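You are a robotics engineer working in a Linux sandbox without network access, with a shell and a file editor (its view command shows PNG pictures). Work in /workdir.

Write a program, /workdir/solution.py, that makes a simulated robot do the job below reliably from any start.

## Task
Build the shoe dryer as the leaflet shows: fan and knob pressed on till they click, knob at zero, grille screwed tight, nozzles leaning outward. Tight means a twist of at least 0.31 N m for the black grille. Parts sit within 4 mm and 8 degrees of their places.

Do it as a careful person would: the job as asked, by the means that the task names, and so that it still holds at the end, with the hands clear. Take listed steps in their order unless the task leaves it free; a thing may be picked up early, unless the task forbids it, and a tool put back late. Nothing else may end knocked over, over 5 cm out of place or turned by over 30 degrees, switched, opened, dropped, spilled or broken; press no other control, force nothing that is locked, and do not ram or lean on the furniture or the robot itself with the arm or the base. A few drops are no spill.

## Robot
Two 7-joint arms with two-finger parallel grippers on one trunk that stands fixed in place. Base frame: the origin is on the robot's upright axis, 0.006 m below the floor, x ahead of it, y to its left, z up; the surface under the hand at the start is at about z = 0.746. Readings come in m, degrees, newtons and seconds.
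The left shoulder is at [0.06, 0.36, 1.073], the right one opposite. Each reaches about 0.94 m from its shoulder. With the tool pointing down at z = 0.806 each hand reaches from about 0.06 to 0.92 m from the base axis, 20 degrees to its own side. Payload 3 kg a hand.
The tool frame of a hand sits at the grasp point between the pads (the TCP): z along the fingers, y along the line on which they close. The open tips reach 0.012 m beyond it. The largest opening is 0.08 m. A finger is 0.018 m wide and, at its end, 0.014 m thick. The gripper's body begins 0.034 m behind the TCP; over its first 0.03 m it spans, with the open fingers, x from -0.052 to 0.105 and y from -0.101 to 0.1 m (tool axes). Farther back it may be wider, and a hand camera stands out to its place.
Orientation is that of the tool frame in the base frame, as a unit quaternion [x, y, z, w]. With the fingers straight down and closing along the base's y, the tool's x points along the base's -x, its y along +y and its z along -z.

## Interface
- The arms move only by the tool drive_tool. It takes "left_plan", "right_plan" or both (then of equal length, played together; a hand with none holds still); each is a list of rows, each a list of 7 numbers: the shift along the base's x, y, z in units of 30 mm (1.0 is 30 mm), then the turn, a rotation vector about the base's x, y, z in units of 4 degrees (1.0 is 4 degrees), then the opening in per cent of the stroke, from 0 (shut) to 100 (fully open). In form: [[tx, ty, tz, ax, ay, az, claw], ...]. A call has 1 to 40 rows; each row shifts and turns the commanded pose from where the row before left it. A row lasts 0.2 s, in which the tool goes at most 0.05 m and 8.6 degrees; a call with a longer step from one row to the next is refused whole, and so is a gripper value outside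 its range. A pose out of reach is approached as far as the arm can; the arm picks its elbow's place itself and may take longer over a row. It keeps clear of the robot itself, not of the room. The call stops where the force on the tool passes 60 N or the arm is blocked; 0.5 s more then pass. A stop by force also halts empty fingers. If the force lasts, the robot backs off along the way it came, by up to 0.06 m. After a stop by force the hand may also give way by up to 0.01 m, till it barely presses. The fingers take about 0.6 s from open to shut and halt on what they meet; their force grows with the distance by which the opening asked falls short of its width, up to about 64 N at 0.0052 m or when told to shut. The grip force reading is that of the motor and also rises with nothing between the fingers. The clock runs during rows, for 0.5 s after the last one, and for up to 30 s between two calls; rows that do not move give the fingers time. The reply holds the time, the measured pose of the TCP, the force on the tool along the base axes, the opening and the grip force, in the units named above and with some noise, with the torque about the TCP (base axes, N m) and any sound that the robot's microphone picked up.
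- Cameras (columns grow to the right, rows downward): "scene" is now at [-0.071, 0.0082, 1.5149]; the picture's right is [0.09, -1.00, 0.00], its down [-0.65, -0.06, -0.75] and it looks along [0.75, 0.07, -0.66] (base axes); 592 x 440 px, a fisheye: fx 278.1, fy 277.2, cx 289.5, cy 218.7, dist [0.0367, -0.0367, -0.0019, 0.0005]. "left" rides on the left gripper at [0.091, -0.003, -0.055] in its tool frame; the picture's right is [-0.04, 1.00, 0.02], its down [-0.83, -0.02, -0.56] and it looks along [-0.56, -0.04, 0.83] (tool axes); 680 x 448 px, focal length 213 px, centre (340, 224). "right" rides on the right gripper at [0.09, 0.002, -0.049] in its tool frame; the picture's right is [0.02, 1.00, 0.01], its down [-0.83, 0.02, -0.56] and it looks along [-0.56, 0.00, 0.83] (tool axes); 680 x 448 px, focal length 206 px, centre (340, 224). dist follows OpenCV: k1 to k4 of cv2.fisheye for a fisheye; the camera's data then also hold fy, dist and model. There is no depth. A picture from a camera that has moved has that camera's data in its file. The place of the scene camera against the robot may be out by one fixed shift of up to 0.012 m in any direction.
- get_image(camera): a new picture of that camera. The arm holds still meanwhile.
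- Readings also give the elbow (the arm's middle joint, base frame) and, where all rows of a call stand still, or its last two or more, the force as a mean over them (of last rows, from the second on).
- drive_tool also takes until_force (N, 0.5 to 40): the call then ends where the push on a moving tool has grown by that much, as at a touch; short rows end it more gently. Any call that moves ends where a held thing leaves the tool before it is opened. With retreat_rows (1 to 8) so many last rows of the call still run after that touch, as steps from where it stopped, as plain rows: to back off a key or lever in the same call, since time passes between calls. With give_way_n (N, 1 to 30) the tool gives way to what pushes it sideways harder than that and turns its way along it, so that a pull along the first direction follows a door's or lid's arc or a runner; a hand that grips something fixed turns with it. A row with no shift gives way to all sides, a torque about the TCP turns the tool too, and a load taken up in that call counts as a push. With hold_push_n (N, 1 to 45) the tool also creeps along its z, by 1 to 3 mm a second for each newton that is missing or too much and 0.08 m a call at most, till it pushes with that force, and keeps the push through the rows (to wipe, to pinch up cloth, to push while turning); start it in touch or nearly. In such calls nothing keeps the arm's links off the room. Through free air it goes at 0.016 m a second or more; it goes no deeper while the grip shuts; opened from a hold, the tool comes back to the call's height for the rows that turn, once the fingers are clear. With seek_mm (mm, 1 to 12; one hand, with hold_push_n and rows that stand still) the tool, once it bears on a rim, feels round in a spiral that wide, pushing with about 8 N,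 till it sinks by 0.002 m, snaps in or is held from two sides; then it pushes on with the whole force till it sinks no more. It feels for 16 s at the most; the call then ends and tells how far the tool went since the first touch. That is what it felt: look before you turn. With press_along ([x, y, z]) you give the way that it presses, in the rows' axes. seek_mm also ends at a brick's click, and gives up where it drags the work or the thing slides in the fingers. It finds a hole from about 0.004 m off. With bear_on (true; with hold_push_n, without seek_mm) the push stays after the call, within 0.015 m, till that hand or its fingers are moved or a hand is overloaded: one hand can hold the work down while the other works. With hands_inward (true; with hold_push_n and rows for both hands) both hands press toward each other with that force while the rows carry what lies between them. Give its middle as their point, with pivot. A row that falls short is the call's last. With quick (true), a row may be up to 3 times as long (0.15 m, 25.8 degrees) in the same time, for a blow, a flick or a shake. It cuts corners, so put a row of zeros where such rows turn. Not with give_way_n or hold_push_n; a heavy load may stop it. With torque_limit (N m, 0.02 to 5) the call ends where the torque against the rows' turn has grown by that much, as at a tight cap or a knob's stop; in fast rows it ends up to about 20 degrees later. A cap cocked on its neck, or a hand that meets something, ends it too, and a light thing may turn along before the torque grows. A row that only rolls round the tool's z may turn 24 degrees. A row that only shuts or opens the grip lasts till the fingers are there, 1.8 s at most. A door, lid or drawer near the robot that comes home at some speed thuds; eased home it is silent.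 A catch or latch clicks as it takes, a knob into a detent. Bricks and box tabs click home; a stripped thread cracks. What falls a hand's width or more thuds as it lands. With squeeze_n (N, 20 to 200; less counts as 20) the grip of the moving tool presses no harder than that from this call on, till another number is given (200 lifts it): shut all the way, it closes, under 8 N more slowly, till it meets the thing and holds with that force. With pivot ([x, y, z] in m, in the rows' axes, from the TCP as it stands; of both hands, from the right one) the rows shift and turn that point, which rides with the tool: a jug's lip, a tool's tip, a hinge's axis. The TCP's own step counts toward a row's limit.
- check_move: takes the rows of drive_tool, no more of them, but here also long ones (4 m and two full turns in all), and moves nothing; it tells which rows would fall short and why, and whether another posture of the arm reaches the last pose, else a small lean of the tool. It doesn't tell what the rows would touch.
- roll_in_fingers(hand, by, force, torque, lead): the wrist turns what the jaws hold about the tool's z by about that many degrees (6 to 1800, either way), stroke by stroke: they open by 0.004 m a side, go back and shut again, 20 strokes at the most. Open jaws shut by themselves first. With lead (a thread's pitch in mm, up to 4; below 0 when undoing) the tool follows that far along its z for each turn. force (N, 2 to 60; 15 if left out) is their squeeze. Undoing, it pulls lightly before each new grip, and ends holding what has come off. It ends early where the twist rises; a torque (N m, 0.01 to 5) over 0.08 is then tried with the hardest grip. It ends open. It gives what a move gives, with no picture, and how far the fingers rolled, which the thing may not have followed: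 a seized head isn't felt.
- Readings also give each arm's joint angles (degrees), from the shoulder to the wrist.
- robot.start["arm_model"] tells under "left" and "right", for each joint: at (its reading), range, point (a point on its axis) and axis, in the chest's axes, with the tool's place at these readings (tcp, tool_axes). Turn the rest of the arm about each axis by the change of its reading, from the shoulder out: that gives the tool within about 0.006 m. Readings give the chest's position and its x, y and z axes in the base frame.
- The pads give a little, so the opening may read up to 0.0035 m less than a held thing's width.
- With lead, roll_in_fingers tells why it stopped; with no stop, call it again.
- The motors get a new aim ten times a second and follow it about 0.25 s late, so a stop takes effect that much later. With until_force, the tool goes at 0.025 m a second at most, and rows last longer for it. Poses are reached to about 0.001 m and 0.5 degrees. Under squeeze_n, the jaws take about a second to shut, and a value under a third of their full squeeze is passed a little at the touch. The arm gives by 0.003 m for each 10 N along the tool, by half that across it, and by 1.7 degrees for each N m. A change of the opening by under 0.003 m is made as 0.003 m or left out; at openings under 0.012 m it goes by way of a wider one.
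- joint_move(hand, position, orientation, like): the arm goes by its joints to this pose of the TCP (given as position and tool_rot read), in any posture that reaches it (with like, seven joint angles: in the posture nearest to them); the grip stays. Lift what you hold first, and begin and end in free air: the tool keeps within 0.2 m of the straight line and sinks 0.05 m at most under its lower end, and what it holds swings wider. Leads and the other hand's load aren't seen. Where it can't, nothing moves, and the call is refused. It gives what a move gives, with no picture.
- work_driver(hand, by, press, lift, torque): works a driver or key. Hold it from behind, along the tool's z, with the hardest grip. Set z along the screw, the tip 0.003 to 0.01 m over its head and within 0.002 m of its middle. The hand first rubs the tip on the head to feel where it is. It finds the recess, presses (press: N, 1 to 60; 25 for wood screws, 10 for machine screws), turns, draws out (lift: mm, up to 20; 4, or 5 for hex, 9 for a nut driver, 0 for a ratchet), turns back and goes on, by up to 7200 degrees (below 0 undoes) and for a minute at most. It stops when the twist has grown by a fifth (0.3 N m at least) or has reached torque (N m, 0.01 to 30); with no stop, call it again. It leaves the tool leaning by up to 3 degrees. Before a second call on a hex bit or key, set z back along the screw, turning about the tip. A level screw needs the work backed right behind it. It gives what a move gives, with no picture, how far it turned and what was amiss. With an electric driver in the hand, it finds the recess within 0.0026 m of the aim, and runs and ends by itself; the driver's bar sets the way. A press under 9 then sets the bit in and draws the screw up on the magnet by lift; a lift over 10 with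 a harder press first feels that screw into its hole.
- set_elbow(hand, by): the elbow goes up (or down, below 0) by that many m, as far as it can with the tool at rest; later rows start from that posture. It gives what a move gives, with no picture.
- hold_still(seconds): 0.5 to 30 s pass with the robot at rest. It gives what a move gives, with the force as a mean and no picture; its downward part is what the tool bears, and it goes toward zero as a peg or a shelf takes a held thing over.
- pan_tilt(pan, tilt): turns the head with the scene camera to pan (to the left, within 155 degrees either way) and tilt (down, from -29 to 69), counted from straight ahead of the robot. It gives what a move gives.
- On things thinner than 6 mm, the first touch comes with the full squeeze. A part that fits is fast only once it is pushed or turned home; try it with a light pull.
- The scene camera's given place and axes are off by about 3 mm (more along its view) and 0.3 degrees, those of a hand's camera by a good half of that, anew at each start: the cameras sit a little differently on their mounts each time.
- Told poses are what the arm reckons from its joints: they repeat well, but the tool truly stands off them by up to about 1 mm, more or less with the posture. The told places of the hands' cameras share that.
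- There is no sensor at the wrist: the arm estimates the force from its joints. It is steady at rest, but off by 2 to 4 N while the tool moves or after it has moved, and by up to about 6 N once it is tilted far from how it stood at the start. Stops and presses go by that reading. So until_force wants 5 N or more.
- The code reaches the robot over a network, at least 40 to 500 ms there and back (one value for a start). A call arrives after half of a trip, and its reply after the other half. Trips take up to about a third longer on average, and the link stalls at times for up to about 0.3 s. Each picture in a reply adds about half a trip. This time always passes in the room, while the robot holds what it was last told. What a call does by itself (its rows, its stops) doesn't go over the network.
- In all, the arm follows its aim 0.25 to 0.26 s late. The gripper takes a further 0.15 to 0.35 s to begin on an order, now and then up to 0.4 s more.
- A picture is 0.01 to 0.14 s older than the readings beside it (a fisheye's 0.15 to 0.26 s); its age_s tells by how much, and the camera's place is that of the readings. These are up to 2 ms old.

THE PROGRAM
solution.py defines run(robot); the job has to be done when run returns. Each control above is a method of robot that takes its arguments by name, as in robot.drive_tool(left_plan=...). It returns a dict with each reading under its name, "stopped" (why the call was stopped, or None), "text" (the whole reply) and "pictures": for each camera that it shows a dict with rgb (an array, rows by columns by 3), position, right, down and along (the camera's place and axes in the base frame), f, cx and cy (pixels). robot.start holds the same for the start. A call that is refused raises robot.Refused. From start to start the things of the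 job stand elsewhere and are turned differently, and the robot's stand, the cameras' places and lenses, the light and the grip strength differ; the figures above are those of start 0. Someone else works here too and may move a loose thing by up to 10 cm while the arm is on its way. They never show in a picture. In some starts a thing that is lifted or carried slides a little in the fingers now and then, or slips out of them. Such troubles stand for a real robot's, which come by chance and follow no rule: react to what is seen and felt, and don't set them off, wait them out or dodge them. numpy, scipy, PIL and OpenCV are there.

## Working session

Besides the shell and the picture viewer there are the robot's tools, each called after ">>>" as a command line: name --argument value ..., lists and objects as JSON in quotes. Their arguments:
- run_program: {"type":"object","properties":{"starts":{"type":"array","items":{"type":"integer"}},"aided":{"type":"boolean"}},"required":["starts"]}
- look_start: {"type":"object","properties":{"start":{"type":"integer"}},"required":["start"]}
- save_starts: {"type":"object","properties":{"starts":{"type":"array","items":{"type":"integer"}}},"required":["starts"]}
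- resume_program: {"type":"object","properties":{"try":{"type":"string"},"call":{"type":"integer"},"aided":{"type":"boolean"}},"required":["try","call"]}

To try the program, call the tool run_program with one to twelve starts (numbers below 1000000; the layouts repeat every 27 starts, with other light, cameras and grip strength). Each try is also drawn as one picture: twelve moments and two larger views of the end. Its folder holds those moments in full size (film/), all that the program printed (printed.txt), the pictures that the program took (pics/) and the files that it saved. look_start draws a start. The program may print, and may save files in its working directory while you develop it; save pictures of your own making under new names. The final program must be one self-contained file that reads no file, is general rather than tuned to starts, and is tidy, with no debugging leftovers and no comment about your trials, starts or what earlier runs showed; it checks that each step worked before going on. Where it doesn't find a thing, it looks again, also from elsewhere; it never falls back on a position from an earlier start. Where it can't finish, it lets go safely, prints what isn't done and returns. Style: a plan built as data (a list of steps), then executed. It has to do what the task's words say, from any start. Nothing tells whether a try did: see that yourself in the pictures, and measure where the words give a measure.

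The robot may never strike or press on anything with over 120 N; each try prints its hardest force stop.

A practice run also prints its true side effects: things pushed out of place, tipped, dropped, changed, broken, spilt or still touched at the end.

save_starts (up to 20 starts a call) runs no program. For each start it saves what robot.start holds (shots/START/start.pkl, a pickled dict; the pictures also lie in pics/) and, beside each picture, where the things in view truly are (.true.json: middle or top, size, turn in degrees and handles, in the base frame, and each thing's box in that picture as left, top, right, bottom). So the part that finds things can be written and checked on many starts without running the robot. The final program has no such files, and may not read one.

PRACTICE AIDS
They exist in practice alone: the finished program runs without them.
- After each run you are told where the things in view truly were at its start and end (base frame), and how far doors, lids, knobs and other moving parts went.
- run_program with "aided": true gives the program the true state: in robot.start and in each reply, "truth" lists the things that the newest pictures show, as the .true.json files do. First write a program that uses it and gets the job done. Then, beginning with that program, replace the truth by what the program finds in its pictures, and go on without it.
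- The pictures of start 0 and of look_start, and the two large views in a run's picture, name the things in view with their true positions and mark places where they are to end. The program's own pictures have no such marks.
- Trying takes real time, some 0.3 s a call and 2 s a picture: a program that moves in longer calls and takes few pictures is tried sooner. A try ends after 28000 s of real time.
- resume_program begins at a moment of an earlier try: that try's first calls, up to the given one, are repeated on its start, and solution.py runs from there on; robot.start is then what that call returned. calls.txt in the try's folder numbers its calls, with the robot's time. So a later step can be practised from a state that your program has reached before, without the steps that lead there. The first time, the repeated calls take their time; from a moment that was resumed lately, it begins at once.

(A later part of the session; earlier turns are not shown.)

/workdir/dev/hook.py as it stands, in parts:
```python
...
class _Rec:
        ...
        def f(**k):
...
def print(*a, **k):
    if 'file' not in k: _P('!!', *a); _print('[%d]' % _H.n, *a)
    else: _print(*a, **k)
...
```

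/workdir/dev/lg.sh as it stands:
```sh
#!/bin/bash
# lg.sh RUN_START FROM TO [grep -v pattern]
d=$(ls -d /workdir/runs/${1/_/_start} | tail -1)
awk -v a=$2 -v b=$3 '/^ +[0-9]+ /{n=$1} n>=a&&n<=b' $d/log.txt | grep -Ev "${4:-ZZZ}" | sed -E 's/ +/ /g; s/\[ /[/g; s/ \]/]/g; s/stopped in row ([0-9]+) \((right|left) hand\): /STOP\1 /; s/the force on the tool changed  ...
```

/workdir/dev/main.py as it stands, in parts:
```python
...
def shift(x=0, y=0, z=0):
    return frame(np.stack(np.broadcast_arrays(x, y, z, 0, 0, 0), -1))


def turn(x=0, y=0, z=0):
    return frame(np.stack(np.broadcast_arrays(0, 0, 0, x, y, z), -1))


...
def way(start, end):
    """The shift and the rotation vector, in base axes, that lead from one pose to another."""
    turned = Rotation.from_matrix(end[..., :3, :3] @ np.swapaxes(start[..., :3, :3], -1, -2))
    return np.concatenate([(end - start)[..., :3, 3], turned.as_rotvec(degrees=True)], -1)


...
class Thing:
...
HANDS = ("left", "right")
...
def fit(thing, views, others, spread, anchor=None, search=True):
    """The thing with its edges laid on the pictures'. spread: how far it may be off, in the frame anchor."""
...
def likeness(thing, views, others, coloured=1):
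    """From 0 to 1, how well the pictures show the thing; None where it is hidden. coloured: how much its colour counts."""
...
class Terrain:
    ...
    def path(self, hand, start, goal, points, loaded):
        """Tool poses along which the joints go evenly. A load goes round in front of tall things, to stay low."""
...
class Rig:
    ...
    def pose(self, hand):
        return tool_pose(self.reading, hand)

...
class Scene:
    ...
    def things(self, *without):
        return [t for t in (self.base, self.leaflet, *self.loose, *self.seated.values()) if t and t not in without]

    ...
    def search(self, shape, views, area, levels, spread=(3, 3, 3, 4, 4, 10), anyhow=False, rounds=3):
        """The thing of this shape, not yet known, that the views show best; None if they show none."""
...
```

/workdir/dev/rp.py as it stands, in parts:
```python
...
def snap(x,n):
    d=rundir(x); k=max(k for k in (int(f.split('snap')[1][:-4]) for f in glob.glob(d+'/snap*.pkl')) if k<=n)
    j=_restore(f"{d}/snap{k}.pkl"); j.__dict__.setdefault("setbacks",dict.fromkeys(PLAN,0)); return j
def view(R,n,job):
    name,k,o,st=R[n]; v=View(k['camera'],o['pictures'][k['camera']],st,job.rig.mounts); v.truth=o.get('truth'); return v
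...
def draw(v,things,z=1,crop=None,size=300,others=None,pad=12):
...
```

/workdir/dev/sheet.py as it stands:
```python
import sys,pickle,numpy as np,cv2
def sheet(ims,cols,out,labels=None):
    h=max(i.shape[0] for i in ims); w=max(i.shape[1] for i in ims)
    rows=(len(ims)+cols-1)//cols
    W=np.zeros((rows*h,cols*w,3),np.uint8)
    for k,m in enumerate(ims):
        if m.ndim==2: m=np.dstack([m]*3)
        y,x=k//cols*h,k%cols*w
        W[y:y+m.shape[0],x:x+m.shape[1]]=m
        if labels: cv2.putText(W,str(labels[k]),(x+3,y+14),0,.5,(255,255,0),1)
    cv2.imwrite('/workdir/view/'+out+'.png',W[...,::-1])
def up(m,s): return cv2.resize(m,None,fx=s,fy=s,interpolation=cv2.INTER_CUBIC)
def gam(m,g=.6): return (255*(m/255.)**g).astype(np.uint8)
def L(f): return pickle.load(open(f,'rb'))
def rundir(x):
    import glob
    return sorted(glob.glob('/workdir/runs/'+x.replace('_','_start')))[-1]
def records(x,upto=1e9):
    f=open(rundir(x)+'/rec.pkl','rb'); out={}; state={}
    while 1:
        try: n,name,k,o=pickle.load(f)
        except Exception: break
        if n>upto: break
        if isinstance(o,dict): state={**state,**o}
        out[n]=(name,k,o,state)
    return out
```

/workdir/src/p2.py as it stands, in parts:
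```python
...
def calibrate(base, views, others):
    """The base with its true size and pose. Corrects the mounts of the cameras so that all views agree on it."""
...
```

```bash
cd /workdir/dev; sed -n '/^def as_marked/,/^def sightings/p' ../src/p2.py; cat sv.py; sed -n 1,56p ../runs/049_start84/log.txt | grep -v "travel\|joint" | cut -c1-150
```

```text
def as_marked(thing, views, others, bias):
    """The thing, turned so that its marks are where the pictures show them."""
    turns = thing.shape.kind.told_apart
    thing = max(twins(thing, turns), key=lambda twin: marking(twin, views, others) + bias(twin)) if turns else thing
    return fit(thing, views, others, (0.3, 0.3, 0.3, 0, 0, 6), thing.pose) if thing.shape.name == "knob" else thing


def calibrate(base, views, others):
    """The base with its true size and pose. Corrects the mounts of the cameras so that all views agree on it."""
    spread = np.array([3, 3, 3, 0.05, 0.05, 1, 0.03] + [2, 2, 3, 0.25, 0.25, 0.25] * 2)
    mounts = views[0].mounts
    for blurs in ((2.5, 2.5, 2, 2, 1.5, 1.5), (1.5, 1.2, 1, 1, 0.8, 0.8), (0.7, 0.6, 0.5, 0.5)):
        lines, motions = outlines(base, views, others, 5), []
        for line in lines:
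            motion = np.zeros((len(line.points), 19))
            motion[:, :7] = np.hstack([line.motion(base.pose), line.swelling(base.pose[:3, 3])])
            first = 7 + 6 * HANDS.index(line.view.hand)
            motion[:, first:first + 6] = -line.motion(inv(line.view.inward))
            motions.append(motion)
        level = np.degrees(np.cross((0, 0, 1), base.pose[2, :3]))
        prior = np.concatenate([np.zeros(3), level, [0], *(way(mounts[hand], np.eye(4)) for hand in HANDS)])
        change = least_squares(lines, motions, np.zeros(19), spread, prior, blurs)
        base = Thing(Shape("base", base.shape.scale * (1 + change[6])), base.pose @ frame(change[:6]))
        for hand, correction in zip(HANDS, change[7:].reshape(2, 6)):
            mounts[hand] = mounts[hand] @ frame(correction)
    return base


def sightings(shape, views, known, area, levels, tumbled=False):
"""sv.py RUN_S... : replays the survey's search for parts"""
from rp import *
from rp import _H,_tn,_err
import re
def load(x):
    ns=[int(l.split()[0]) for l in open(rundir(x)+'/log.txt') if 'survey/look_at/look' in l][-12:]
    first=min(k for k in (int(f.split('snap')[1][:-4]) for f in glob.glob(rundir(x)+'/snap*.pkl')) if k>=ns[-1])
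    j=snap(x,first); R=records(x,ns[-1]); vs=[view(R,n,j) for n in ns]; sc=j.scene; sc.loose=[]; sc.seated={}
    T={}
    for v in vs:
        for t in v.truth or []: T[t['name'],tuple(np.round(t['centre'],2))]=t
    _H.truth=list(T.values()); sc.base=calibrate(Thing(sc.base.shape,max(sc.home@turn(z=(0,90,180,270)),key=lambda p:p[:3,0]@sc.base.pose[:3,0])),vs,[])
    sc.shapes={k:Shape(k,sc.base.shape.scale) for k in KINDS}
    return sc,vs
def off(t):
    c=[x for x in _H.truth if _tn(t.shape.name) in x['name']]
    return min([norm(np.array(x['centre'])*1000-t.middle) for x in c]+[999])
def go(x):
    sc,vs=load(x); X,Y,_=sc.base.middle; o=x
    for rep in range(int(os.environ.get('N',2))):
        sc.loose=[]; t0=time.time(); sc.find_missing(vs,((X-350,X+400),(Y-650,Y+650)))
        o+=' | %.0fs'%(time.time()-t0)+''.join(' MISS '+m for m in sc.missing())
        for t in sc.loose:
            s=likeness(t,vs,sc.things(t))
            if off(t)>4: o+=' BAD %s %.0f %s'%(t.shape.name,off(t),s and round(s,2))
    return o
if __name__=='__main__':
    from multiprocessing import Pool
    for r in Pool(2).imap(go,sys.argv[1:]): print(r,flush=True)
== STEP fan 0 call 0 t 0 cpu 0
  1 t1 L survey/overview/drive  1 [ 0.   0.  16.7] -> [ 482.2  273.4 1099.8] F [-0.8 -0.4 -1.1] Tz -0.12 w79.9 E15
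  2 t2 R survey/overview/drive  1 [ 0.   0.  24.8] -> [ 540.  -235.8 1100.1] F [-0.4 -0.2  0.9] Tz 0.04 w79.9 E6
  5 img left survey/overview/look
  6 img right survey/overview/look
      search base (array([676.9, 134.2, 771.9]), '')
      search leaflet (array([964.1, 303.7, 877.2]), '')
  12 img left survey/look_at/look
  15 img left survey/look_at/look
  19 img left survey/look_at/look
  22 img left survey/look_at/look
  25 img left survey/look_at/look
  28 img left survey/look_at/look
  37 img right survey/look_at/look
  39 img right survey/look_at/look
  43 img right survey/look_at/look
  46 img right survey/look_at/look
  49 img right survey/look_at/look
  52 img right survey/look_at/look
!! fan: the pictures do not agree on the base
```

```bash
cd /workdir/dev; cat > t12.py <<'E'
from rp import *
x='049_84'
ns=[int(l.split()[0]) for l in open(rundir(x)+'/log.txt') if 'survey/look_at/look' in l]
j=snap(x,433); sc=j.scene; print(sc.home)
base=Thing(sc.base.shape,sc.base.pose)
R=records(x,ns[-1])
for k in range(0,len(ns),12):
    vs=[view(R,n,j) for n in ns[k:k+12]]
    print([round(likeness(base,[v],[]) or -1,2) for v in vs],[round(likeness(base,[v],[],0) or -1,2) for v in vs])
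vs=[view(R,n,j) for n in ns[:12]]
o=np.argsort([likeness(base,[v],[]) or 1 for v in vs])[:2]
sheet([draw(vs[k],[base]) for k in o],2,'a',[ns[k] for k in o])
E
python3 t12.py
```

```text
[[  1.     0.05  -0.   668.85]
 [ -0.05   1.     0.   128.41]
 [  0.    -0.     1.   735.71]
 [  0.     0.     0.     1.  ]]
[np.float64(0.24), np.float64(0.3), np.float64(0.29), np.float64(0.48), np.float64(0.41), np.float64(0.09), np.float64(0.31), np.float64(0.36), np.float64(0.45), np.float64(0.61), np.float64(0.5), -1] [np.float64(0.24), np.float64(0.3), np.float64(0.29), np.float64(0.48), np.float64(0.41), np.float64(0.09), np.float64(0.31), np.float64(0.36), np.float64(0.45), np.float64(0.61), np.float64(0.5), -1]
[np.float64(0.21), np.float64(0.31), np.float64(0.34), np.float64(0.48), np.float64(0.41), np.float64(0.13), np.float64(0.27), np.float64(0.38), np.float64(0.48), np.float64(0.57), np.float64(0.46), -1] [np.float64(0.21), np.float64(0.31), np.float64(0.34), np.float64(0.48), np.float64(0.41), np.float64(0.13), np.float64(0.27), np.float64(0.38), np.float64(0.48), np.float64(0.57), np.float64(0.46), -1]
[np.float64(0.21), np.float64(0.27), np.float64(0.33), np.float64(0.51), np.float64(0.41), np.float64(0.17), np.float64(0.37), np.float64(0.42), np.float64(0.47), np.float64(0.59), np.float64(0.47), -1] [np.float64(0.21), np.float64(0.27), np.float64(0.33), np.float64(0.51), np.float64(0.41), np.float64(0.17), np.float64(0.37), np.float64(0.42), np.float64(0.47), np.float64(0.59), np.float64(0.47), -1]
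[np.float64(0.21), np.float64(0.28), np.float64(0.32), np.float64(0.51), np.float64(0.37), np.float64(0.12), np.float64(0.42), np.float64(0.36), np.float64(0.46), np.float64(0.55), np.float64(0.42), -1] [np.float64(0.21), np.float64(0.28), np.float64(0.32), np.float64(0.51), np.float64(0.37), np.float64(0.12), np.float64(0.42), np.float64(0.36), np.float64(0.46), np.float64(0.55), np.float64(0.42), -1]
[np.float64(0.23), np.float64(0.27), np.float64(0.34), np.float64(0.52), np.float64(0.42), np.float64(0.07), np.float64(0.34), np.float64(0.38), np.float64(0.47), np.float64(0.58), np.float64(0.53), -1] [np.float64(0.23), np.float64(0.27), np.float64(0.34), np.float64(0.52), np.float64(0.42), np.float64(0.07), np.float64(0.34), np.float64(0.38), np.float64(0.47), np.float64(0.58), np.float64(0.53), -1]
[np.float64(0.23), np.float64(0.25), np.float64(0.31), np.float64(0.52), np.float64(0.43), np.float64(0.1), np.float64(0.38), np.float64(0.37), np.float64(0.5), np.float64(0.62), np.float64(0.49), -1] [np.float64(0.23), np.float64(0.25), np.float64(0.31), np.float64(0.52), np.float64(0.43), np.float64(0.1), np.float64(0.38), np.float64(0.37), np.float64(0.5), np.float64(0.62), np.float64(0.49), -1]
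[np.float64(0.22), np.float64(0.3), np.float64(0.33), np.float64(0.52), np.float64(0.43), np.float64(0.12), np.float64(0.36), np.float64(0.42), np.float64(0.49), np.float64(0.55), np.float64(0.44), -1] [np.float64(0.22), np.float64(0.3), np.float64(0.33), np.float64(0.52), np.float64(0.43), np.float64(0.12), np.float64(0.36), np.float64(0.42), np.float64(0.49), np.float64(0.55), np.float64(0.44), -1]
```

View /workdir/view/a.png

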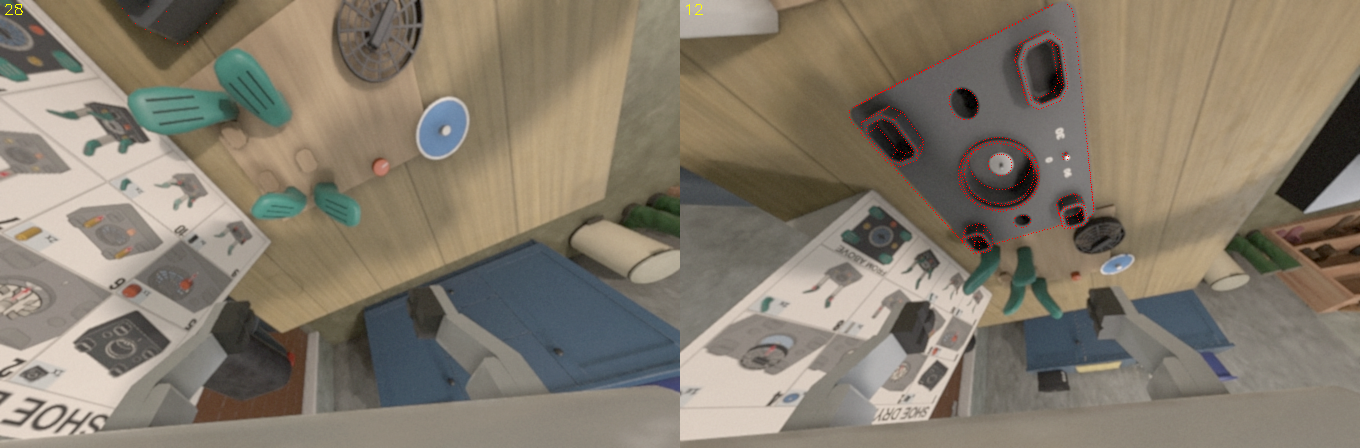

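```bash
cd /workdir/dev; sed -n '/^class View/,/^def best_guess/p' ../src/p2.py; cat > t12.py <<'E'
from rp import *
def go(d):
    x=os.path.basename(d).replace('_start','_')
    try:
        ns=[int(l.split()[0]) for l in open(d+'/log.txt') if 'survey/look_at/look' in l][-12:]
        first=min(k for k in (int(f.split('snap')[1][:-4]) for f in glob.glob(d+'/snap*.pkl')) if k>=ns[-1])
        j=snap(x,first); sc=j.scene
        base=Thing(sc.base.shape,max(sc.home@turn(z=(0,90,180,270)),key=lambda p:p[:3,0]@sc.base.pose[:3,0]))
        R=records(x,ns[-1]); vs=[view(R,n,j) for n in ns]; base=calibrate(base,vs,[])
        off=Thing(base.shape,shift(20,15)@base.pose)
        return x,' '.join('%.2f'%(likeness(base,[v],[]) or -1) for v in vs[:3]+vs[6:9]),'|',' '.join('%.2f'%(likeness(off,[v],[]) or -1) for v in vs[:3]+vs[6:9])
    except Exception as e: return x,e
from multiprocessing import Pool
for r in Pool(2).imap(go,sorted(glob.glob('/workdir/runs/04[369]_start*'))): print(*r)
E
python3 t12.py
```

```text
class View:
    """A picture of a hand camera. mounts holds for each camera how it truly sits against its told place."""

    def __init__(self, hand, picture, reading, mounts):
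        self.hand, self.mounts, self.rgb = hand, mounts, np.asarray(picture["rgb"])
        axes = Rotation.from_matrix(np.transpose([picture[key] for key in ("right", "down", "along")]))
        self.told = frame([*np.multiply(picture["position"], 1000), *axes.as_rotvec(degrees=True)])
        self.focus, self.centre = picture["f"], np.array([picture["cx"], picture["cy"]]) - 0.5
        self.light = cv2.GaussianBlur((self.rgb.astype(np.float32) / 255) ** 2.2, (0, 0), 0.6)
        self.tool, self.opening = tool_pose(reading, hand), reading[hand + "_gripper_width"] * 1000
        self.grippers = np.concatenate([moved(tool_pose(reading, h), gripper_faces(reading[h + "_gripper_width"] * 1000))
                                        for h in HANDS])

    @property
    def inward(self):
        """From the base frame to the camera's."""
        return inv(self.told @ self.mounts[self.hand])

    def pixel(self, points):
        return self.centre + self.focus * points[..., :2] / np.maximum(points[..., 2:], 0.1)

    def shows(self, points):
        return (abs(self.pixel(points) - self.centre) < self.centre - 4).all(-1) & (points[..., 2] > 15)

    def sample(self, image, points):
        column, row = np.moveaxis(np.clip(self.pixel(points) + 0.5, 0, 2 * self.centre).astype(int), -1, 0)
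        return image[row, column]

    def visible(self, points, things):
        """Which of these points in the camera's frame neither the things nor the grippers hide."""
        seen = self.shows(points)
        if seen.any():
            faces = moved(self.inward, np.concatenate([self.grippers] + [moved(t.pose, t.shape.faces) for t in things]))
            spots, corners = self.pixel(points[seen]), self.pixel(faces)
            faces = faces[((corners.max(1) >= spots.min(0)) & (corners.min(1) <= spots.max(0))).all(1)]
            cones = inv(faces[np.linalg.det(faces) < -1e-3]).astype(np.float32)
            rays = (points[seen] * (1 - 1.2 / norm(points[seen], axis=1, keepdims=True))).astype(np.float32)
            a, b, c = (rays @ cones[:, :, k].T for k in range(3))
            seen[seen] = ~((a > 0) & (b > 0) & (c > 0) & (a + b + c > 1)).any(1)
        return seen

    def covered(self, things):
        """The pixels that these things and the grippers take up."""
        mask = np.zeros(self.rgb.shape[:2], np.uint8)
        inward = self.inward
        for points in [*moved(inward, self.grippers), *(moved(inward @ t.pose, t.shape.corners) for t in things)]:
            if (points[:, 2] > 5).sum() > 2:
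                cv2.fillConvexPoly(mask, cv2.convexHull(self.pixel(points[points[:, 2] > 5]).round().astype(np.int32)), 1)
        return cv2.dilate(mask, np.ones((3, 3))) > 0

    @cached_property
    def grain(self):
        shade = np.log(self.light.mean(2) + 0.002)
        return np.clip(cv2.GaussianBlur(shade, (0, 0), 1) - cv2.GaussianBlur(shade, (0, 0), 2.5), -0.012, 0.012)

    @cached_property
    def colours(self):
        """How well each pixel has each colour, with the fingers as white and the wood as the measure of brightness."""
        image = np.log(cv2.GaussianBlur(self.rgb.astype(np.float32), (0, 0), 0.8) + 6)
        fingers = lattice(9, np.outer((-1, 1), self.opening / 2 + np.arange(17, 23)).ravel(), range(-28, -16))
        white = np.median(self.sample(image, moved(self.inward @ self.tool, fingers)), 0)
        red, green, blue = np.moveaxis(image - white, -1, 0)
        warm = red - blue
        wood = warm >= np.clip(0.12, *np.percentile(warm, (45, 85)))
        tint = max(0.12, np.median(warm[wood]))
        dark, pale = red - np.median(red[wood]), blue - np.median(blue[wood])
        plain = ramp(warm, 0.8 * tint + 0.02, 0.45 * tint + 0.02) * ramp(green - red, 0.25, 0.12)
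        sunk = red - closed(red, 45)
        black = ramp(dark + 1.5 * sunk - 0.6 * plain, -0.7, -1.4) * ramp(green - red, 0.3, 0.15)
        printed = ramp(cv2.morphologyEx(green, cv2.MORPH_GRADIENT, np.ones((13, 13))), 0.2, 0.4)
        reddish = red - green - 0.1 * (green - blue)
        return {"teal": ramp(green - red, 0.15, 0.35) * ramp(blue - green - 0.5 * (green - red), 0.05, -0.05),
                "blue": ramp(blue - green, 0.08, 0.18) * ramp(blue - red, 0.2, 0.35),
                "orange": ramp(reddish, 0.28, 0.45),
                "yellow": ramp(warm - tint, 0.25, 0.55) * ramp(reddish, 0.45, 0.3),
                "white": plain * ramp(pale, -0.3, 0.05),
                "paper": closed(plain * printed * ramp(pale, -0.1, 0.25), 21),
                "grey": plain * ramp(dark, -0.1, -0.35),
                "black": closed(black, 5)}


class Outline:
    """Points along the visible edges of a thing, and the edges that the picture has across each of them."""

    def __init__(self, thing, view, others, reach):
        shape, self.view = thing.shape, view
        pose = view.inward @ thing.pose
        ends = moved(pose, shape.edges)
        facing = np.einsum("ekj,ej->ek", shape.flanks @ pose[:3, :3].T, ends[:, 0]) < 0
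        ends = ends[((facing[:, 0] != facing[:, 1]) | (shape.sharp & facing[:, 0])) & (ends[..., 2] > 15).all(1)]
        runs = view.pixel(ends[:, 1]) - view.pixel(ends[:, 0])
        lengths = np.clip(norm(runs, axis=1), 1e-9, 600)
        marks = np.arange(1, lengths.sum() - 1, max(2.5, lengths.sum() / 1500))
        edge = np.searchsorted(np.cumsum(lengths), marks)
        left = ((np.cumsum(lengths)[edge] - marks) / lengths[edge])[:, None]
        points = ends[edge, 0] * left + ends[edge, 1] * (1 - left)
        seen = view.visible(points, [thing, *others])
        self.points, along = points[seen], runs[edge[seen]]
        if not len(self.points):
            return
        along /= norm(along, axis=1, keepdims=True)
        across = along[:, ::-1] * (1, -1)
        depth = self.points[:, 2:]
        self.slope = np.hstack([across, -(across * self.points[:, :2]).sum(1, keepdims=True) / depth]) * view.focus / depth
        self.zoom = view.focus / np.median(depth)
        self.reach = int(np.clip(reach * self.zoom + 3, 4, 40))
        steps = np.arange(-self.reach - 1, self.reach + 1.1, 0.5)
        lines = view.pixel(self.points)[:, None] + across[:, None] * steps[:, None]
        strips = [cv2.remap(view.light, (lines + k * along[:, None]).astype(np.float32), None, cv2.INTER_CUBIC,
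                            borderMode=cv2.BORDER_REPLICATE) for k in (-1, 0, 1)]
        light = sum(strips) / 3
        rise = norm(light[:, 2:] - light[:, :-2], axis=2)
        before, here, after = rise[:, :-2], rise[:, 1:-1], rise[:, 2:]
        peak = (here >= before) & (here > after)
        askew = norm(strips[2] - strips[0], axis=2)[:, 2:-2] / 2
        contrast = (here - askew) / (abs(light[:, 2:-2]).mean(2) + 0.004) ** 0.7
        self.strength = peak * np.sqrt(ramp(contrast, 0.03, 0.25))
        self.offset = steps[2:-2] + peak * 0.25 * (after - before) / np.maximum(2 * here - before - after, 1e-9)

    def motion(self, anchor):
        """Pixels that each point goes across its edge for each mm and degree of a change in the frame anchor."""
        to_anchor = inv(self.view.inward @ anchor)
        slope = self.slope @ to_anchor[:3, :3].T
        return np.hstack([slope, np.radians(np.cross(moved(to_anchor, self.points), slope))])

    def swelling(self, middle):
        """Pixels that each point goes across its edge as the thing grows about this middle."""
        return (self.slope * (self.points - moved(self.view.inward, middle))).sum(1, keepdims=True)

    def pull(self, expected, blur):
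        """For each point, the weight of the picture's edges near the expected offset and their mean offset."""
        weights = self.strength * np.exp(-0.5 * ((self.offset - expected[:, None]) / blur) ** 2)
        total = weights.sum(1) + 1e-9
        return total / (total + 0.3), (weights * self.offset).sum(1) / total

    def merit(self, expected, blur):
        """How much edge each column of expected offsets meets."""
        kernel = np.exp(-0.5 * (np.arange(-12, 13) / 2 / blur) ** 2)[None]
        response = np.minimum(cv2.filter2D(self.strength, -1, kernel, borderType=cv2.BORDER_CONSTANT), 1)
        response[:, [0, -1]] = 0
        index = np.clip(2 * (expected + self.reach) + 0.5, 0, response.shape[1] - 1).astype(int)
        return np.take_along_axis(response, index, 1).sum(0)


def outlines(thing, views, others, reach):
    found = [Outline(thing, view, others, reach) for view in views]
    return [outline for outline in found if len(outline.points) > 8]


def best_guess(lines, motions, spread):
043_55 0.50 0.60 0.59 0.50 0.44 0.57 | 0.05 0.04 0.04 0.05 0.04 0.06
043_56 0.49 0.54 0.60 0.56 0.56 0.63 | 0.06 0.06 0.07 0.07 0.06 0.08
043_57 0.57 0.66 0.65 0.56 0.57 0.60 | 0.06 0.07 0.08 0.07 0.08 0.08
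043_58 0.60 0.57 0.58 0.71 0.69 0.70 | 0.06 0.05 0.05 0.07 0.13 0.08
043_60 0.48 0.48 0.51 0.60 0.57 0.67 | 0.05 0.07 0.06 0.06 0.05 0.06
043_61 0.67 0.74 0.69 0.67 0.73 0.70 | 0.06 0.06 0.07 0.08 0.07 0.06
043_63 0.72 0.79 0.79 0.71 0.71 0.73 | 0.07 0.07 0.08 0.07 0.07 0.07
043_64 0.63 0.72 0.61 0.58 0.55 0.49 | 0.06 0.05 0.05 0.05 0.07 0.04
043_65 0.65 0.60 0.58 0.76 0.77 0.74 | 0.06 0.07 0.08 0.10 0.08 0.08
043_77 0.76 0.79 0.77 0.51 0.58 0.58 | 0.10 0.10 0.10 0.05 0.08 0.04
043_78 0.63 0.67 0.69 0.56 0.67 0.72 | 0.08 0.09 0.09 0.08 0.08 0.07
043_79 0.63 0.65 0.63 0.55 0.66 0.68 | 0.05 0.05 0.05 0.05 0.06 0.07
046_100 0.61 0.68 0.71 0.46 0.44 0.45 | 0.07 0.07 0.06 0.04 0.04 0.05
046_101 0.65 0.64 0.63 0.74 0.78 0.74 | 0.05 0.09 0.08 0.07 0.08 0.07
046_102 0.55 0.62 0.56 0.70 0.70 0.70 | 0.06 0.04 0.04 0.06 0.09 0.08
046_103 0.68 0.66 0.66 0.49 0.59 0.55 | 0.06 0.07 0.07 0.04 0.06 0.05
046_107 0.54 0.55 0.57 0.48 0.53 0.56 | 0.05 0.06 0.05 0.06 0.08 0.07
046_93 0.53 0.54 0.49 0.61 0.65 0.64 | 0.05 0.05 0.04 0.06 0.06 0.05
046_94 0.62 0.61 0.58 0.60 0.60 0.60 | 0.05 0.06 0.06 0.05 0.07 0.05
046_95 0.53 0.50 0.52 0.49 0.48 0.52 | 0.03 0.03 0.03 0.03 0.06 0.04
046_96 0.56 0.58 0.56 0.44 0.43 0.50 | 0.04 0.04 0.04 0.06 0.06 0.06
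046_97 0.67 0.68 0.66 0.50 0.51 0.60 | 0.07 0.08 0.07 0.04 0.06 0.07
046_98 0.58 0.58 0.58 0.57 0.57 0.67 | 0.07 0.08 0.08 0.05 0.08 0.06
046_99 0.68 0.71 0.70 0.56 0.63 0.59 | 0.05 0.07 0.06 0.04 0.06 0.04
049_104 0.57 0.61 0.66 0.47 0.50 0.57 | 0.05 0.06 0.06 0.04 0.03 0.04
049_105 0.49 0.54 0.64 0.41 0.43 0.46 | 0.04 0.07 0.07 0.05 0.04 0.04
049_81 0.56 0.54 0.54 0.71 0.70 0.69 | 0.06 0.05 0.07 0.06 0.07 0.04
049_82 0.57 0.58 0.57 0.58 0.55 0.64 | 0.06 0.04 0.04 0.04 0.07 0.07
049_83 0.50 0.47 0.50 0.48 0.47 0.48 | 0.04 0.04 0.05 0.03 0.05 0.05
049_84 0.48 0.52 0.52 0.57 0.66 0.64 | 0.05 0.05 0.04 0.05 0.07 0.05
049_85 0.60 0.57 0.61 0.66 0.68 0.68 | 0.04 0.05 0.06 0.04 0.08 0.07
049_86 0.59 0.68 0.60 0.51 0.58 0.62 | 0.05 0.05 0.05 0.04 0.06 0.05
049_87 0.40 0.37 0.41 0.58 0.59 0.63 | 0.03 0.04 0.04 0.07 0.07 0.07
049_88 0.52 0.55 0.54 0.48 0.56 0.59 | 0.04 0.05 0.05 0.03 0.06 0.06
049_89 0.59 0.62 0.61 0.55 0.54 0.56 | 0.06 0.05 0.06 0.03 0.04 0.06
049_90 0.55 0.62 0.58 0.62 0.65 0.67 | 0.04 0.05 0.05 0.06 0.06 0.06
```

```bash
cd /workdir/dev; cat > t12.py <<'E'
from rp import *
x='049_84'
ns=[int(l.split()[0]) for l in open(rundir(x)+'/log.txt') if 'survey/look_at/look' in l][-12:]
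j=snap(x,433); sc=j.scene
R=records(x,ns[-1]); vs=[view(R,n,j) for n in ns]
base=sc.base
for k in range(3):
    print(base.shape.scale, way(np.eye(4),base.pose), [way(np.eye(4),j.rig.mounts[h]) for h in HANDS],' '.join('%.2f'%(likeness(base,[v],[]) or -1) for v in vs))
    base=calibrate(base,vs,[])
E
python3 t12.py; W=130 ./lg.sh 049_84 402 433 | grep -v travel | head -50; grep -h SURVEY ../runs/04[69]*/log.txt
```

```text
0.9382201534519596 [670.48 128.62 737.12  -0.06   0.07 -92.88] [array([ 1.54,  5.38,  2.37,  0.53, -0.08,  0.08]), array([-0.41, -1.69,  1.74,  0.04,  0.24, -0.17])] 0.22 0.30 0.33 0.52 0.43 0.12 0.36 0.42 0.49 0.55 0.44 -1.00
0.9382176462914517 [669.21 128.25 736.92  -0.05   0.06 -92.99] [array([ 1.53,  5.38,  2.37,  0.52, -0.08,  0.09]), array([-0.41, -1.69,  1.74,  0.04,  0.24, -0.17])] 0.48 0.52 0.52 0.52 0.52 0.15 0.57 0.66 0.64 0.64 0.66 -1.00
0.9382254854073163 [669.21 128.25 736.92  -0.05   0.06 -92.99] [array([ 1.54,  5.39,  2.37,  0.53, -0.08,  0.08]), array([-0.41, -1.68,  1.74,  0.04,  0.24, -0.17])] 0.48 0.52 0.52 0.52 0.53 0.15 0.57 0.66 0.64 0.64 0.66 -1.00
 403 img right survey/look_at/look
 search leaflet (array([962.5, 303.5, 880.6]), '')
 search nozzle (array([719.8, 337.1, 792.5]), '')
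 search nozzle (array([792.4, 455. , 791.6]), '')
 search nozzle (array([794.4, 302.9, 793.4]), '')
 search nozzle (array([726.5, 496.7, 790.3]), '')
 search filter (array([530.6, 510. , 748.8]), '')
 search knob (array([637.6, 502.8, 750.4]), '')
 search fan (array([580.9, -82.4, 757.1]), '')
 search long duct (array([796.9, -73.6, 811.]), '')
 search long duct (array([815.9, -277.1, 802.8]), '')
 search grille (array([565. , 357.8, 759.4]), '')
 search short duct (array([671.9, -63.7, 781.6]), '')
 search short duct (array([768.5, -145.8, 781.4]), '')
 search cartridge (array([662.2, -116.5, 767.]), '')
 search cartridge (array([529.4, -176.2, 767.3]), '')
 SURVEY scale 0.9382 table 736.9 [1.5 5.4 2.4 0.5 -0.1 0.1] [-0.4 -1.7 1.7 0. 0.2 -0.2] []
 ROUTE fan [580.9 -82.4 757.1] pick left g42 lean0 insert left g42 lean0
 407 t590 R approach/park/straighten joint 1 [0 0 0] hand=right position=[0.34, -0.31, 1.09] orientation=[0.0, 1.0, 0.0, 6.1232339
 413 img left approach/watch/look
 follow fan 0.45 [0.9 1.4 -0.2 -0.1 0.2 0.] 
 414 t599 L approach/reach/drive 1 [1.1 1.5 -17.2] -> [582.2 -81.4 788.9] F [-0.3 0. 1.2] Tz 0.14 w26.1 E11
 415 t601 L approach/lower/drive 4 [-0.1 0.1 -18.] until_force=6 -> [582.2 -81.2 770.7] F [0. 0. 1.2] Tz 0.19 w26.1 E10
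 short -0.2
 416 img left approach/watch/look
 follow fan 0.28 [0.7 0.5 0.1 0. -0. 0.1] 
 418 t604 L take_hold/close_on/grip 1 [0. 0. 0.] -> [582.2 -81.2 770.7] F [-0.6 0. -0.4] Tz 0.25 w15.5 E10
 419 img left lifts_alone/watch/look
 held fan 0.42 0.41 [0.2 -0.4 0.1 -0.1 0. 0.] 
 420 t605 L lifts_alone/reach/drive 3 [0.2 -0.2 16.9] -> [582.7 -82. 787.5] F [-1.2 -0.5 -1.2] Tz -0.14 w15.5 E10
 422 img left lifts_alone/watch/look
 held fan 0.44 0.46 [-0. -0.3 -0. -0. 0. -0.1] 
 LOAD 2.4 stays 0.38 fan free foot 7.3 []
 425 img left insert/watch/look
 held fan 0.52 0.52 [-0.3 0.2 -0.2 -0.2 -0. -0.1] 
 follow base 0.51 [1.5 0.8 0.2 -0. 0. 0.1] 
 426 t612 L insert/reach/drive 5 [1.2 0.7 -46.4] -> [669.4 128.7 806.4] F [-0.9 0.8 -0.5] Tz 0.1 w15.5 E26
 427 t612 L insert/reach/drive 1 [0.1 0.2 0.1] -> [669.3 128.8 806.5] F [-0.7 0.8 -0.2] Tz 0.11 w15.5 E26
 428 img left insert/watch/look
 held fan 0.51 0.5 [0.2 0.2 0.1 0. 0. 0.1] 
 follow base 0.44 [0.3 -0. 0.1 -0. 0. -0.1] 
 429 t613 L insert/reach/drive 1 [0.6 -0.1 0.3] -> [670.3 128.7 807.6] F [-0.3 0.2 -0.5] Tz 0.02 w15.5 E26
 430 t615 L insert/lower/drive 5 [-0. 0.1 -22.2] until_force=6 -> [670. 129.6 791.6] F [-0.7 0.8 -0.7] Tz 0.13 w15.5 E27 heard: sn
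 short 6.5
 431 t616 L release/lift_off/grip 1 [0. 0. 0.] -> [670.3 129.2 792.5] F [-0.5 0.5 -0.2] Tz 0.06 w25.4 E27
 432 t617 L lift_off/back_out/drive 3 [0.2 -0.1 33.7] -> [670.3 129.2 826.5] F [-0.7 -0.5 -1.] Tz -0.01 w25.4 E26
 433 img left gauge/watch/look
 follow base 0.5 [-0.5 -0.4 -0.1 -0. 0. 0.] 
 follow fan 0.42 [0. 0.2 -1.2 -0.3 0.1 -0.5] 
 gauge -1.3
  SURVEY scale 0.9331 table 736.9 [ 0.4  1.7 -0.2  0.1 -0.1  0. ] [ 2.8  0.9 -2.6 -0.  -0.2 -0. ] []
  SURVEY scale 0.9966 table 750.1 [ 0.4  0.9 -0.7  0.   0.  -0. ] [ 2.2  1.2 -1.6 -0.1  0.2  0.1] []
  SURVEY scale 0.9523 table 732.4 [-0.6  0.6 -2.9  0.1  0.  -0.1] [ 0.2 -1.   2.1  0.1  0.2 -0.1] []
  SURVEY scale 0.9517 table 735.0 [-1.   1.3 -0.2 -0.1  0.1  0.1] [ 1.1  0.3 -3.2 -0.   0.1  0.1] []
  SURVEY scale 0.9806 table 730.2 [ 1.3  0.3 -1.5  0.1 -0.1  0. ] [ 1.8  0.4  2.2 -0.1  0.1  0. ] []
  SURVEY scale 0.9301 table 744.1 [-1.1  0.9  0.7 -0.1 -0.1 -0. ] [ 0.4  0.1  1.   0.2  0.1 -0.3] []
  SURVEY scale 0.9523 table 743.1 [ 2.7 -0.5  3.8  0.  -0.1  0. ] [-0.7  0.9 -1.6 -0.   0.1  0.2] []
  SURVEY scale 0.9746 table 745.7 [ 0.5  1.2 -0.8 -0.1  0.2 -0.2] [ 0.9 -0.  -1.2  0.  -0.2 -0. ] []
  SURVEY scale 0.9571 table 741.6 [ 1.   0.3 -2.8 -0.2 -0.  -0.1] [ 1.7 -2.2 -1.8 -0.2 -0.  -0. ] []
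  SURVEY scale 0.9434 table 748.9 [-0.5  0.4  3.5  0.1 -0.  -0. ] [ 1.5  0.4  1.1  0.1 -0.  -0. ] []
  SURVEY scale 0.9321 table 739.2 [-1.7 -0.5  6.6 -0.1  0.2 -0.4] [-0.1 -3.1 -0.3 -0.1  0.2 -0.2] []
  SURVEY scale 0.9542 table 741.9 [-1.4  1.9 -3.8 -0.   0.  -0.1] [-0.4 -0.1 -1.1 -0.1  0.1  0. ] []
  SURVEY scale 0.9841 table 749.5 [-1.2 -0.4  1.6 -0.1  0.2 -0.1] [ 2.  -0.4  0.9 -0.   0.2  0.2] []
  SURVEY scale 0.9721 table 748.0 [-2.8  1.8 -2.2 -0.3  0.1  0.1] [ 1.8  1.  -1.4 -0.  -0.1  0.1] []
  SURVEY scale 0.9769 table 746.0 [-1.1  2.1  0.4  0.1  0.  -0.2] [ 1.3 -1.4  1.9 -0.   0.1 -0.2] []
  SURVEY scale 0.9239 table 739.2 [ 0.3  1.  -1.   0.1  0.2 -0.1] [ 0.1 -1.9  2.   0.3  0.2 -0.3] []
  SURVEY scale 0.9314 table 742.7 [-0.3  1.4 -2.2 -0.1  0.1  0. ] [ 3.4  1.4 -0.4  0.1 -0.1 -0.1] []
  SURVEY scale 0.9382 table 736.9 [ 1.5  5.4  2.4  0.5 -0.1  0.1] [-0.4 -1.7  1.7  0.   0.2 -0.2] []
  SURVEY scale 0.9595 table 733.5 [-0.3  1.4  0.2  0.  -0.2  0. ] [ 1.   0.1 -0.5  0.1 -0.3 -0.1] []
  SURVEY scale 0.9969 table 740.9 [ 0.9 -1.7 -2.1  0.   0.1  0.1] [-0.2  0.7 -3.   0.   0.  -0. ] []
  SURVEY scale 0.9547 table 750.2 [ 0.2  0.7 -0.5 -0.2  0.1 -0.3] [-0.8 -1.2  1.1 -0.2  0.1 -0.2] []
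  SURVEY scale 0.9570 table 741.2 [ 2.  -0.6  2.5  0.2 -0.2  0.1] [ 2.2  0.5 -1.5 -0.  -0.1  0.2] []
  SURVEY scale 0.9312 table 737.0 [ 0.1  0.5  0.2 -0.1 -0.3  0.1] [ 1.7 -1.   1.8 -0.1 -0.1  0.1] []
  SURVEY scale 0.9466 table 749.3 [ 1.  -0.3 -0.  -0.1  0.   0.1] [-0.  -3.2 -1.5  0.1 -0.1  0.2] []
```

```bash
cd /workdir/dev; cat > t12.py <<'E'
from rp import *
ims=[];lab=[]
for x,kind,n0,ns in (('049_104','long duct',(454,457),(460,463,468,470)),('046_103','short duct',(518,521),(524,527,532)),('046_103','short duct',(576,579),(582,585))):
    j=snap(x,n0[0]); sc=j.scene; R=records(x,ns[-1])
    n0=[n for n in range(n0[0]-3,ns[0]) if R[n][0]=='get_image'][-2:]
    vs=[view(R,n,j) for n in n0]; X,Y=vs[1].tool[:2,3]
    sc.loose=[t for t in sc.loose if t.shape.name!=kind]
    part=sc.search(sc.shapes[kind],vs,((X-30,X+30),(Y-30,Y+30)),[sc.table,sc.table+8])
    held=inv(view(R,ns[0],j).tool)@part.pose
    for n in ns:
        v=view(R,n,j); p=Thing(part.shape,v.tool@held); others=sc.things()
        o='%s %d steady %.2f'%(x,n,likeness(fit(p,[v],others,(0.3, 0.7, 0.2, 0.3, 0.1, 0.7),v.tool),[v],others,0)); best=[]
        for d in (0,8,16,24):
            f=fit(Thing(p.shape,shift(z=-d)@p.pose),[v],others,(3, 0.7, 4, 1, 6, 1.5),v.tool); s=likeness(f,[v],others,0)
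            o+=' | %.2f %s'%(s,np.round(way(p.pose,f.pose),0)); best.append((s,d,f))
        print(o); ims.append(draw(v,[max(best)[2]],crop=max(best)[2])); lab.append(n)
sheet(ims,5,'a',lab)
E
python3 t12.py
```

```text
049_104 460 steady 0.71 | 0.71 [-0. -0.  0.  0.  0.  0.] | 0.70 [-0. -0. -0.  0.  0.  0.] | 0.39 [  0.  -1. -20.  -0.  -0.   1.] | 0.39 [  0.  -1. -21.  -0.  -0.   1.]
049_104 463 steady 0.35 | 0.43 [ 2.  3.  1.  2. -0.  0.] | 0.68 [  2.   4. -17.   2.  -1.  -1.] | 0.70 [  3.   3. -17.   2.  -1.  -1.] | 0.70 [  3.   3. -17.   2.  -1.  -1.]
049_104 468 steady 0.46 | 0.53 [ 4.  2.  4.  2. -2.  0.] | 0.80 [  4.   0. -17.   0.  -2.  -0.] | 0.82 [  4.   0. -17.   0.  -2.  -0.] | 0.82 [  4.  -0. -18.   0.  -2.  -0.]
049_104 470 steady 0.46 | 0.55 [ 3.  2.  1.  2. -2. -1.] | 0.77 [  4.  -0. -17.   0.  -2.  -0.] | 0.79 [  4.  -1. -17.   0.  -2.  -0.] | 0.78 [  4.  -1. -17.   0.  -2.  -0.]
046_103 524 steady 0.37 | 0.44 [ 1. -0. -1.  0.  0. -1.] | 0.43 [ 1. -1. -1.  0.  0. -1.] | 0.23 [  2.  -4. -11.  -3.  -1.  -1.] | 0.22 [  2.  -4. -12.  -3.  -1.  -1.]
046_103 527 steady 0.27 | 0.28 [ 2. -3.  1. -3. -1. -1.] | 0.43 [  0.  -0. -11.   0.   0.  -1.] | 0.43 [  0.  -0. -12.   0.   0.  -1.] | 0.40 [  0.  -0. -12.   2.   1.  -1.]
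046_103 532 steady 0.19 | 0.27 [ 2.  0. -2.  0. -2. -0.] | 0.29 [  1.   0. -14.  -0.  -1.  -0.] | 0.29 [  1.   0. -15.  -0.  -0.  -1.] | 0.29 [  2.   0. -15.  -0.  -0.  -1.]
046_103 582 steady 0.38 | 0.53 [ 0. -1. -1.  0.  0.  3.] | 0.53 [ 0. -1. -1.  0.  0.  3.] | 0.25 [  3.  -5. -11.  -4.  -2.   1.] | 0.26 [  4.  -6. -12.  -5.  -3.   1.]
046_103 585 steady 0.19 | 0.39 [ -1.  -0. -11.   1.   1.   2.] | 0.53 [ -0.  -1. -12.  -0.   0.   2.] | 0.54 [ -0.  -1. -13.  -0.   0.   3.] | 0.53 [ -0.  -2. -13.  -0.   0.   2.]
```

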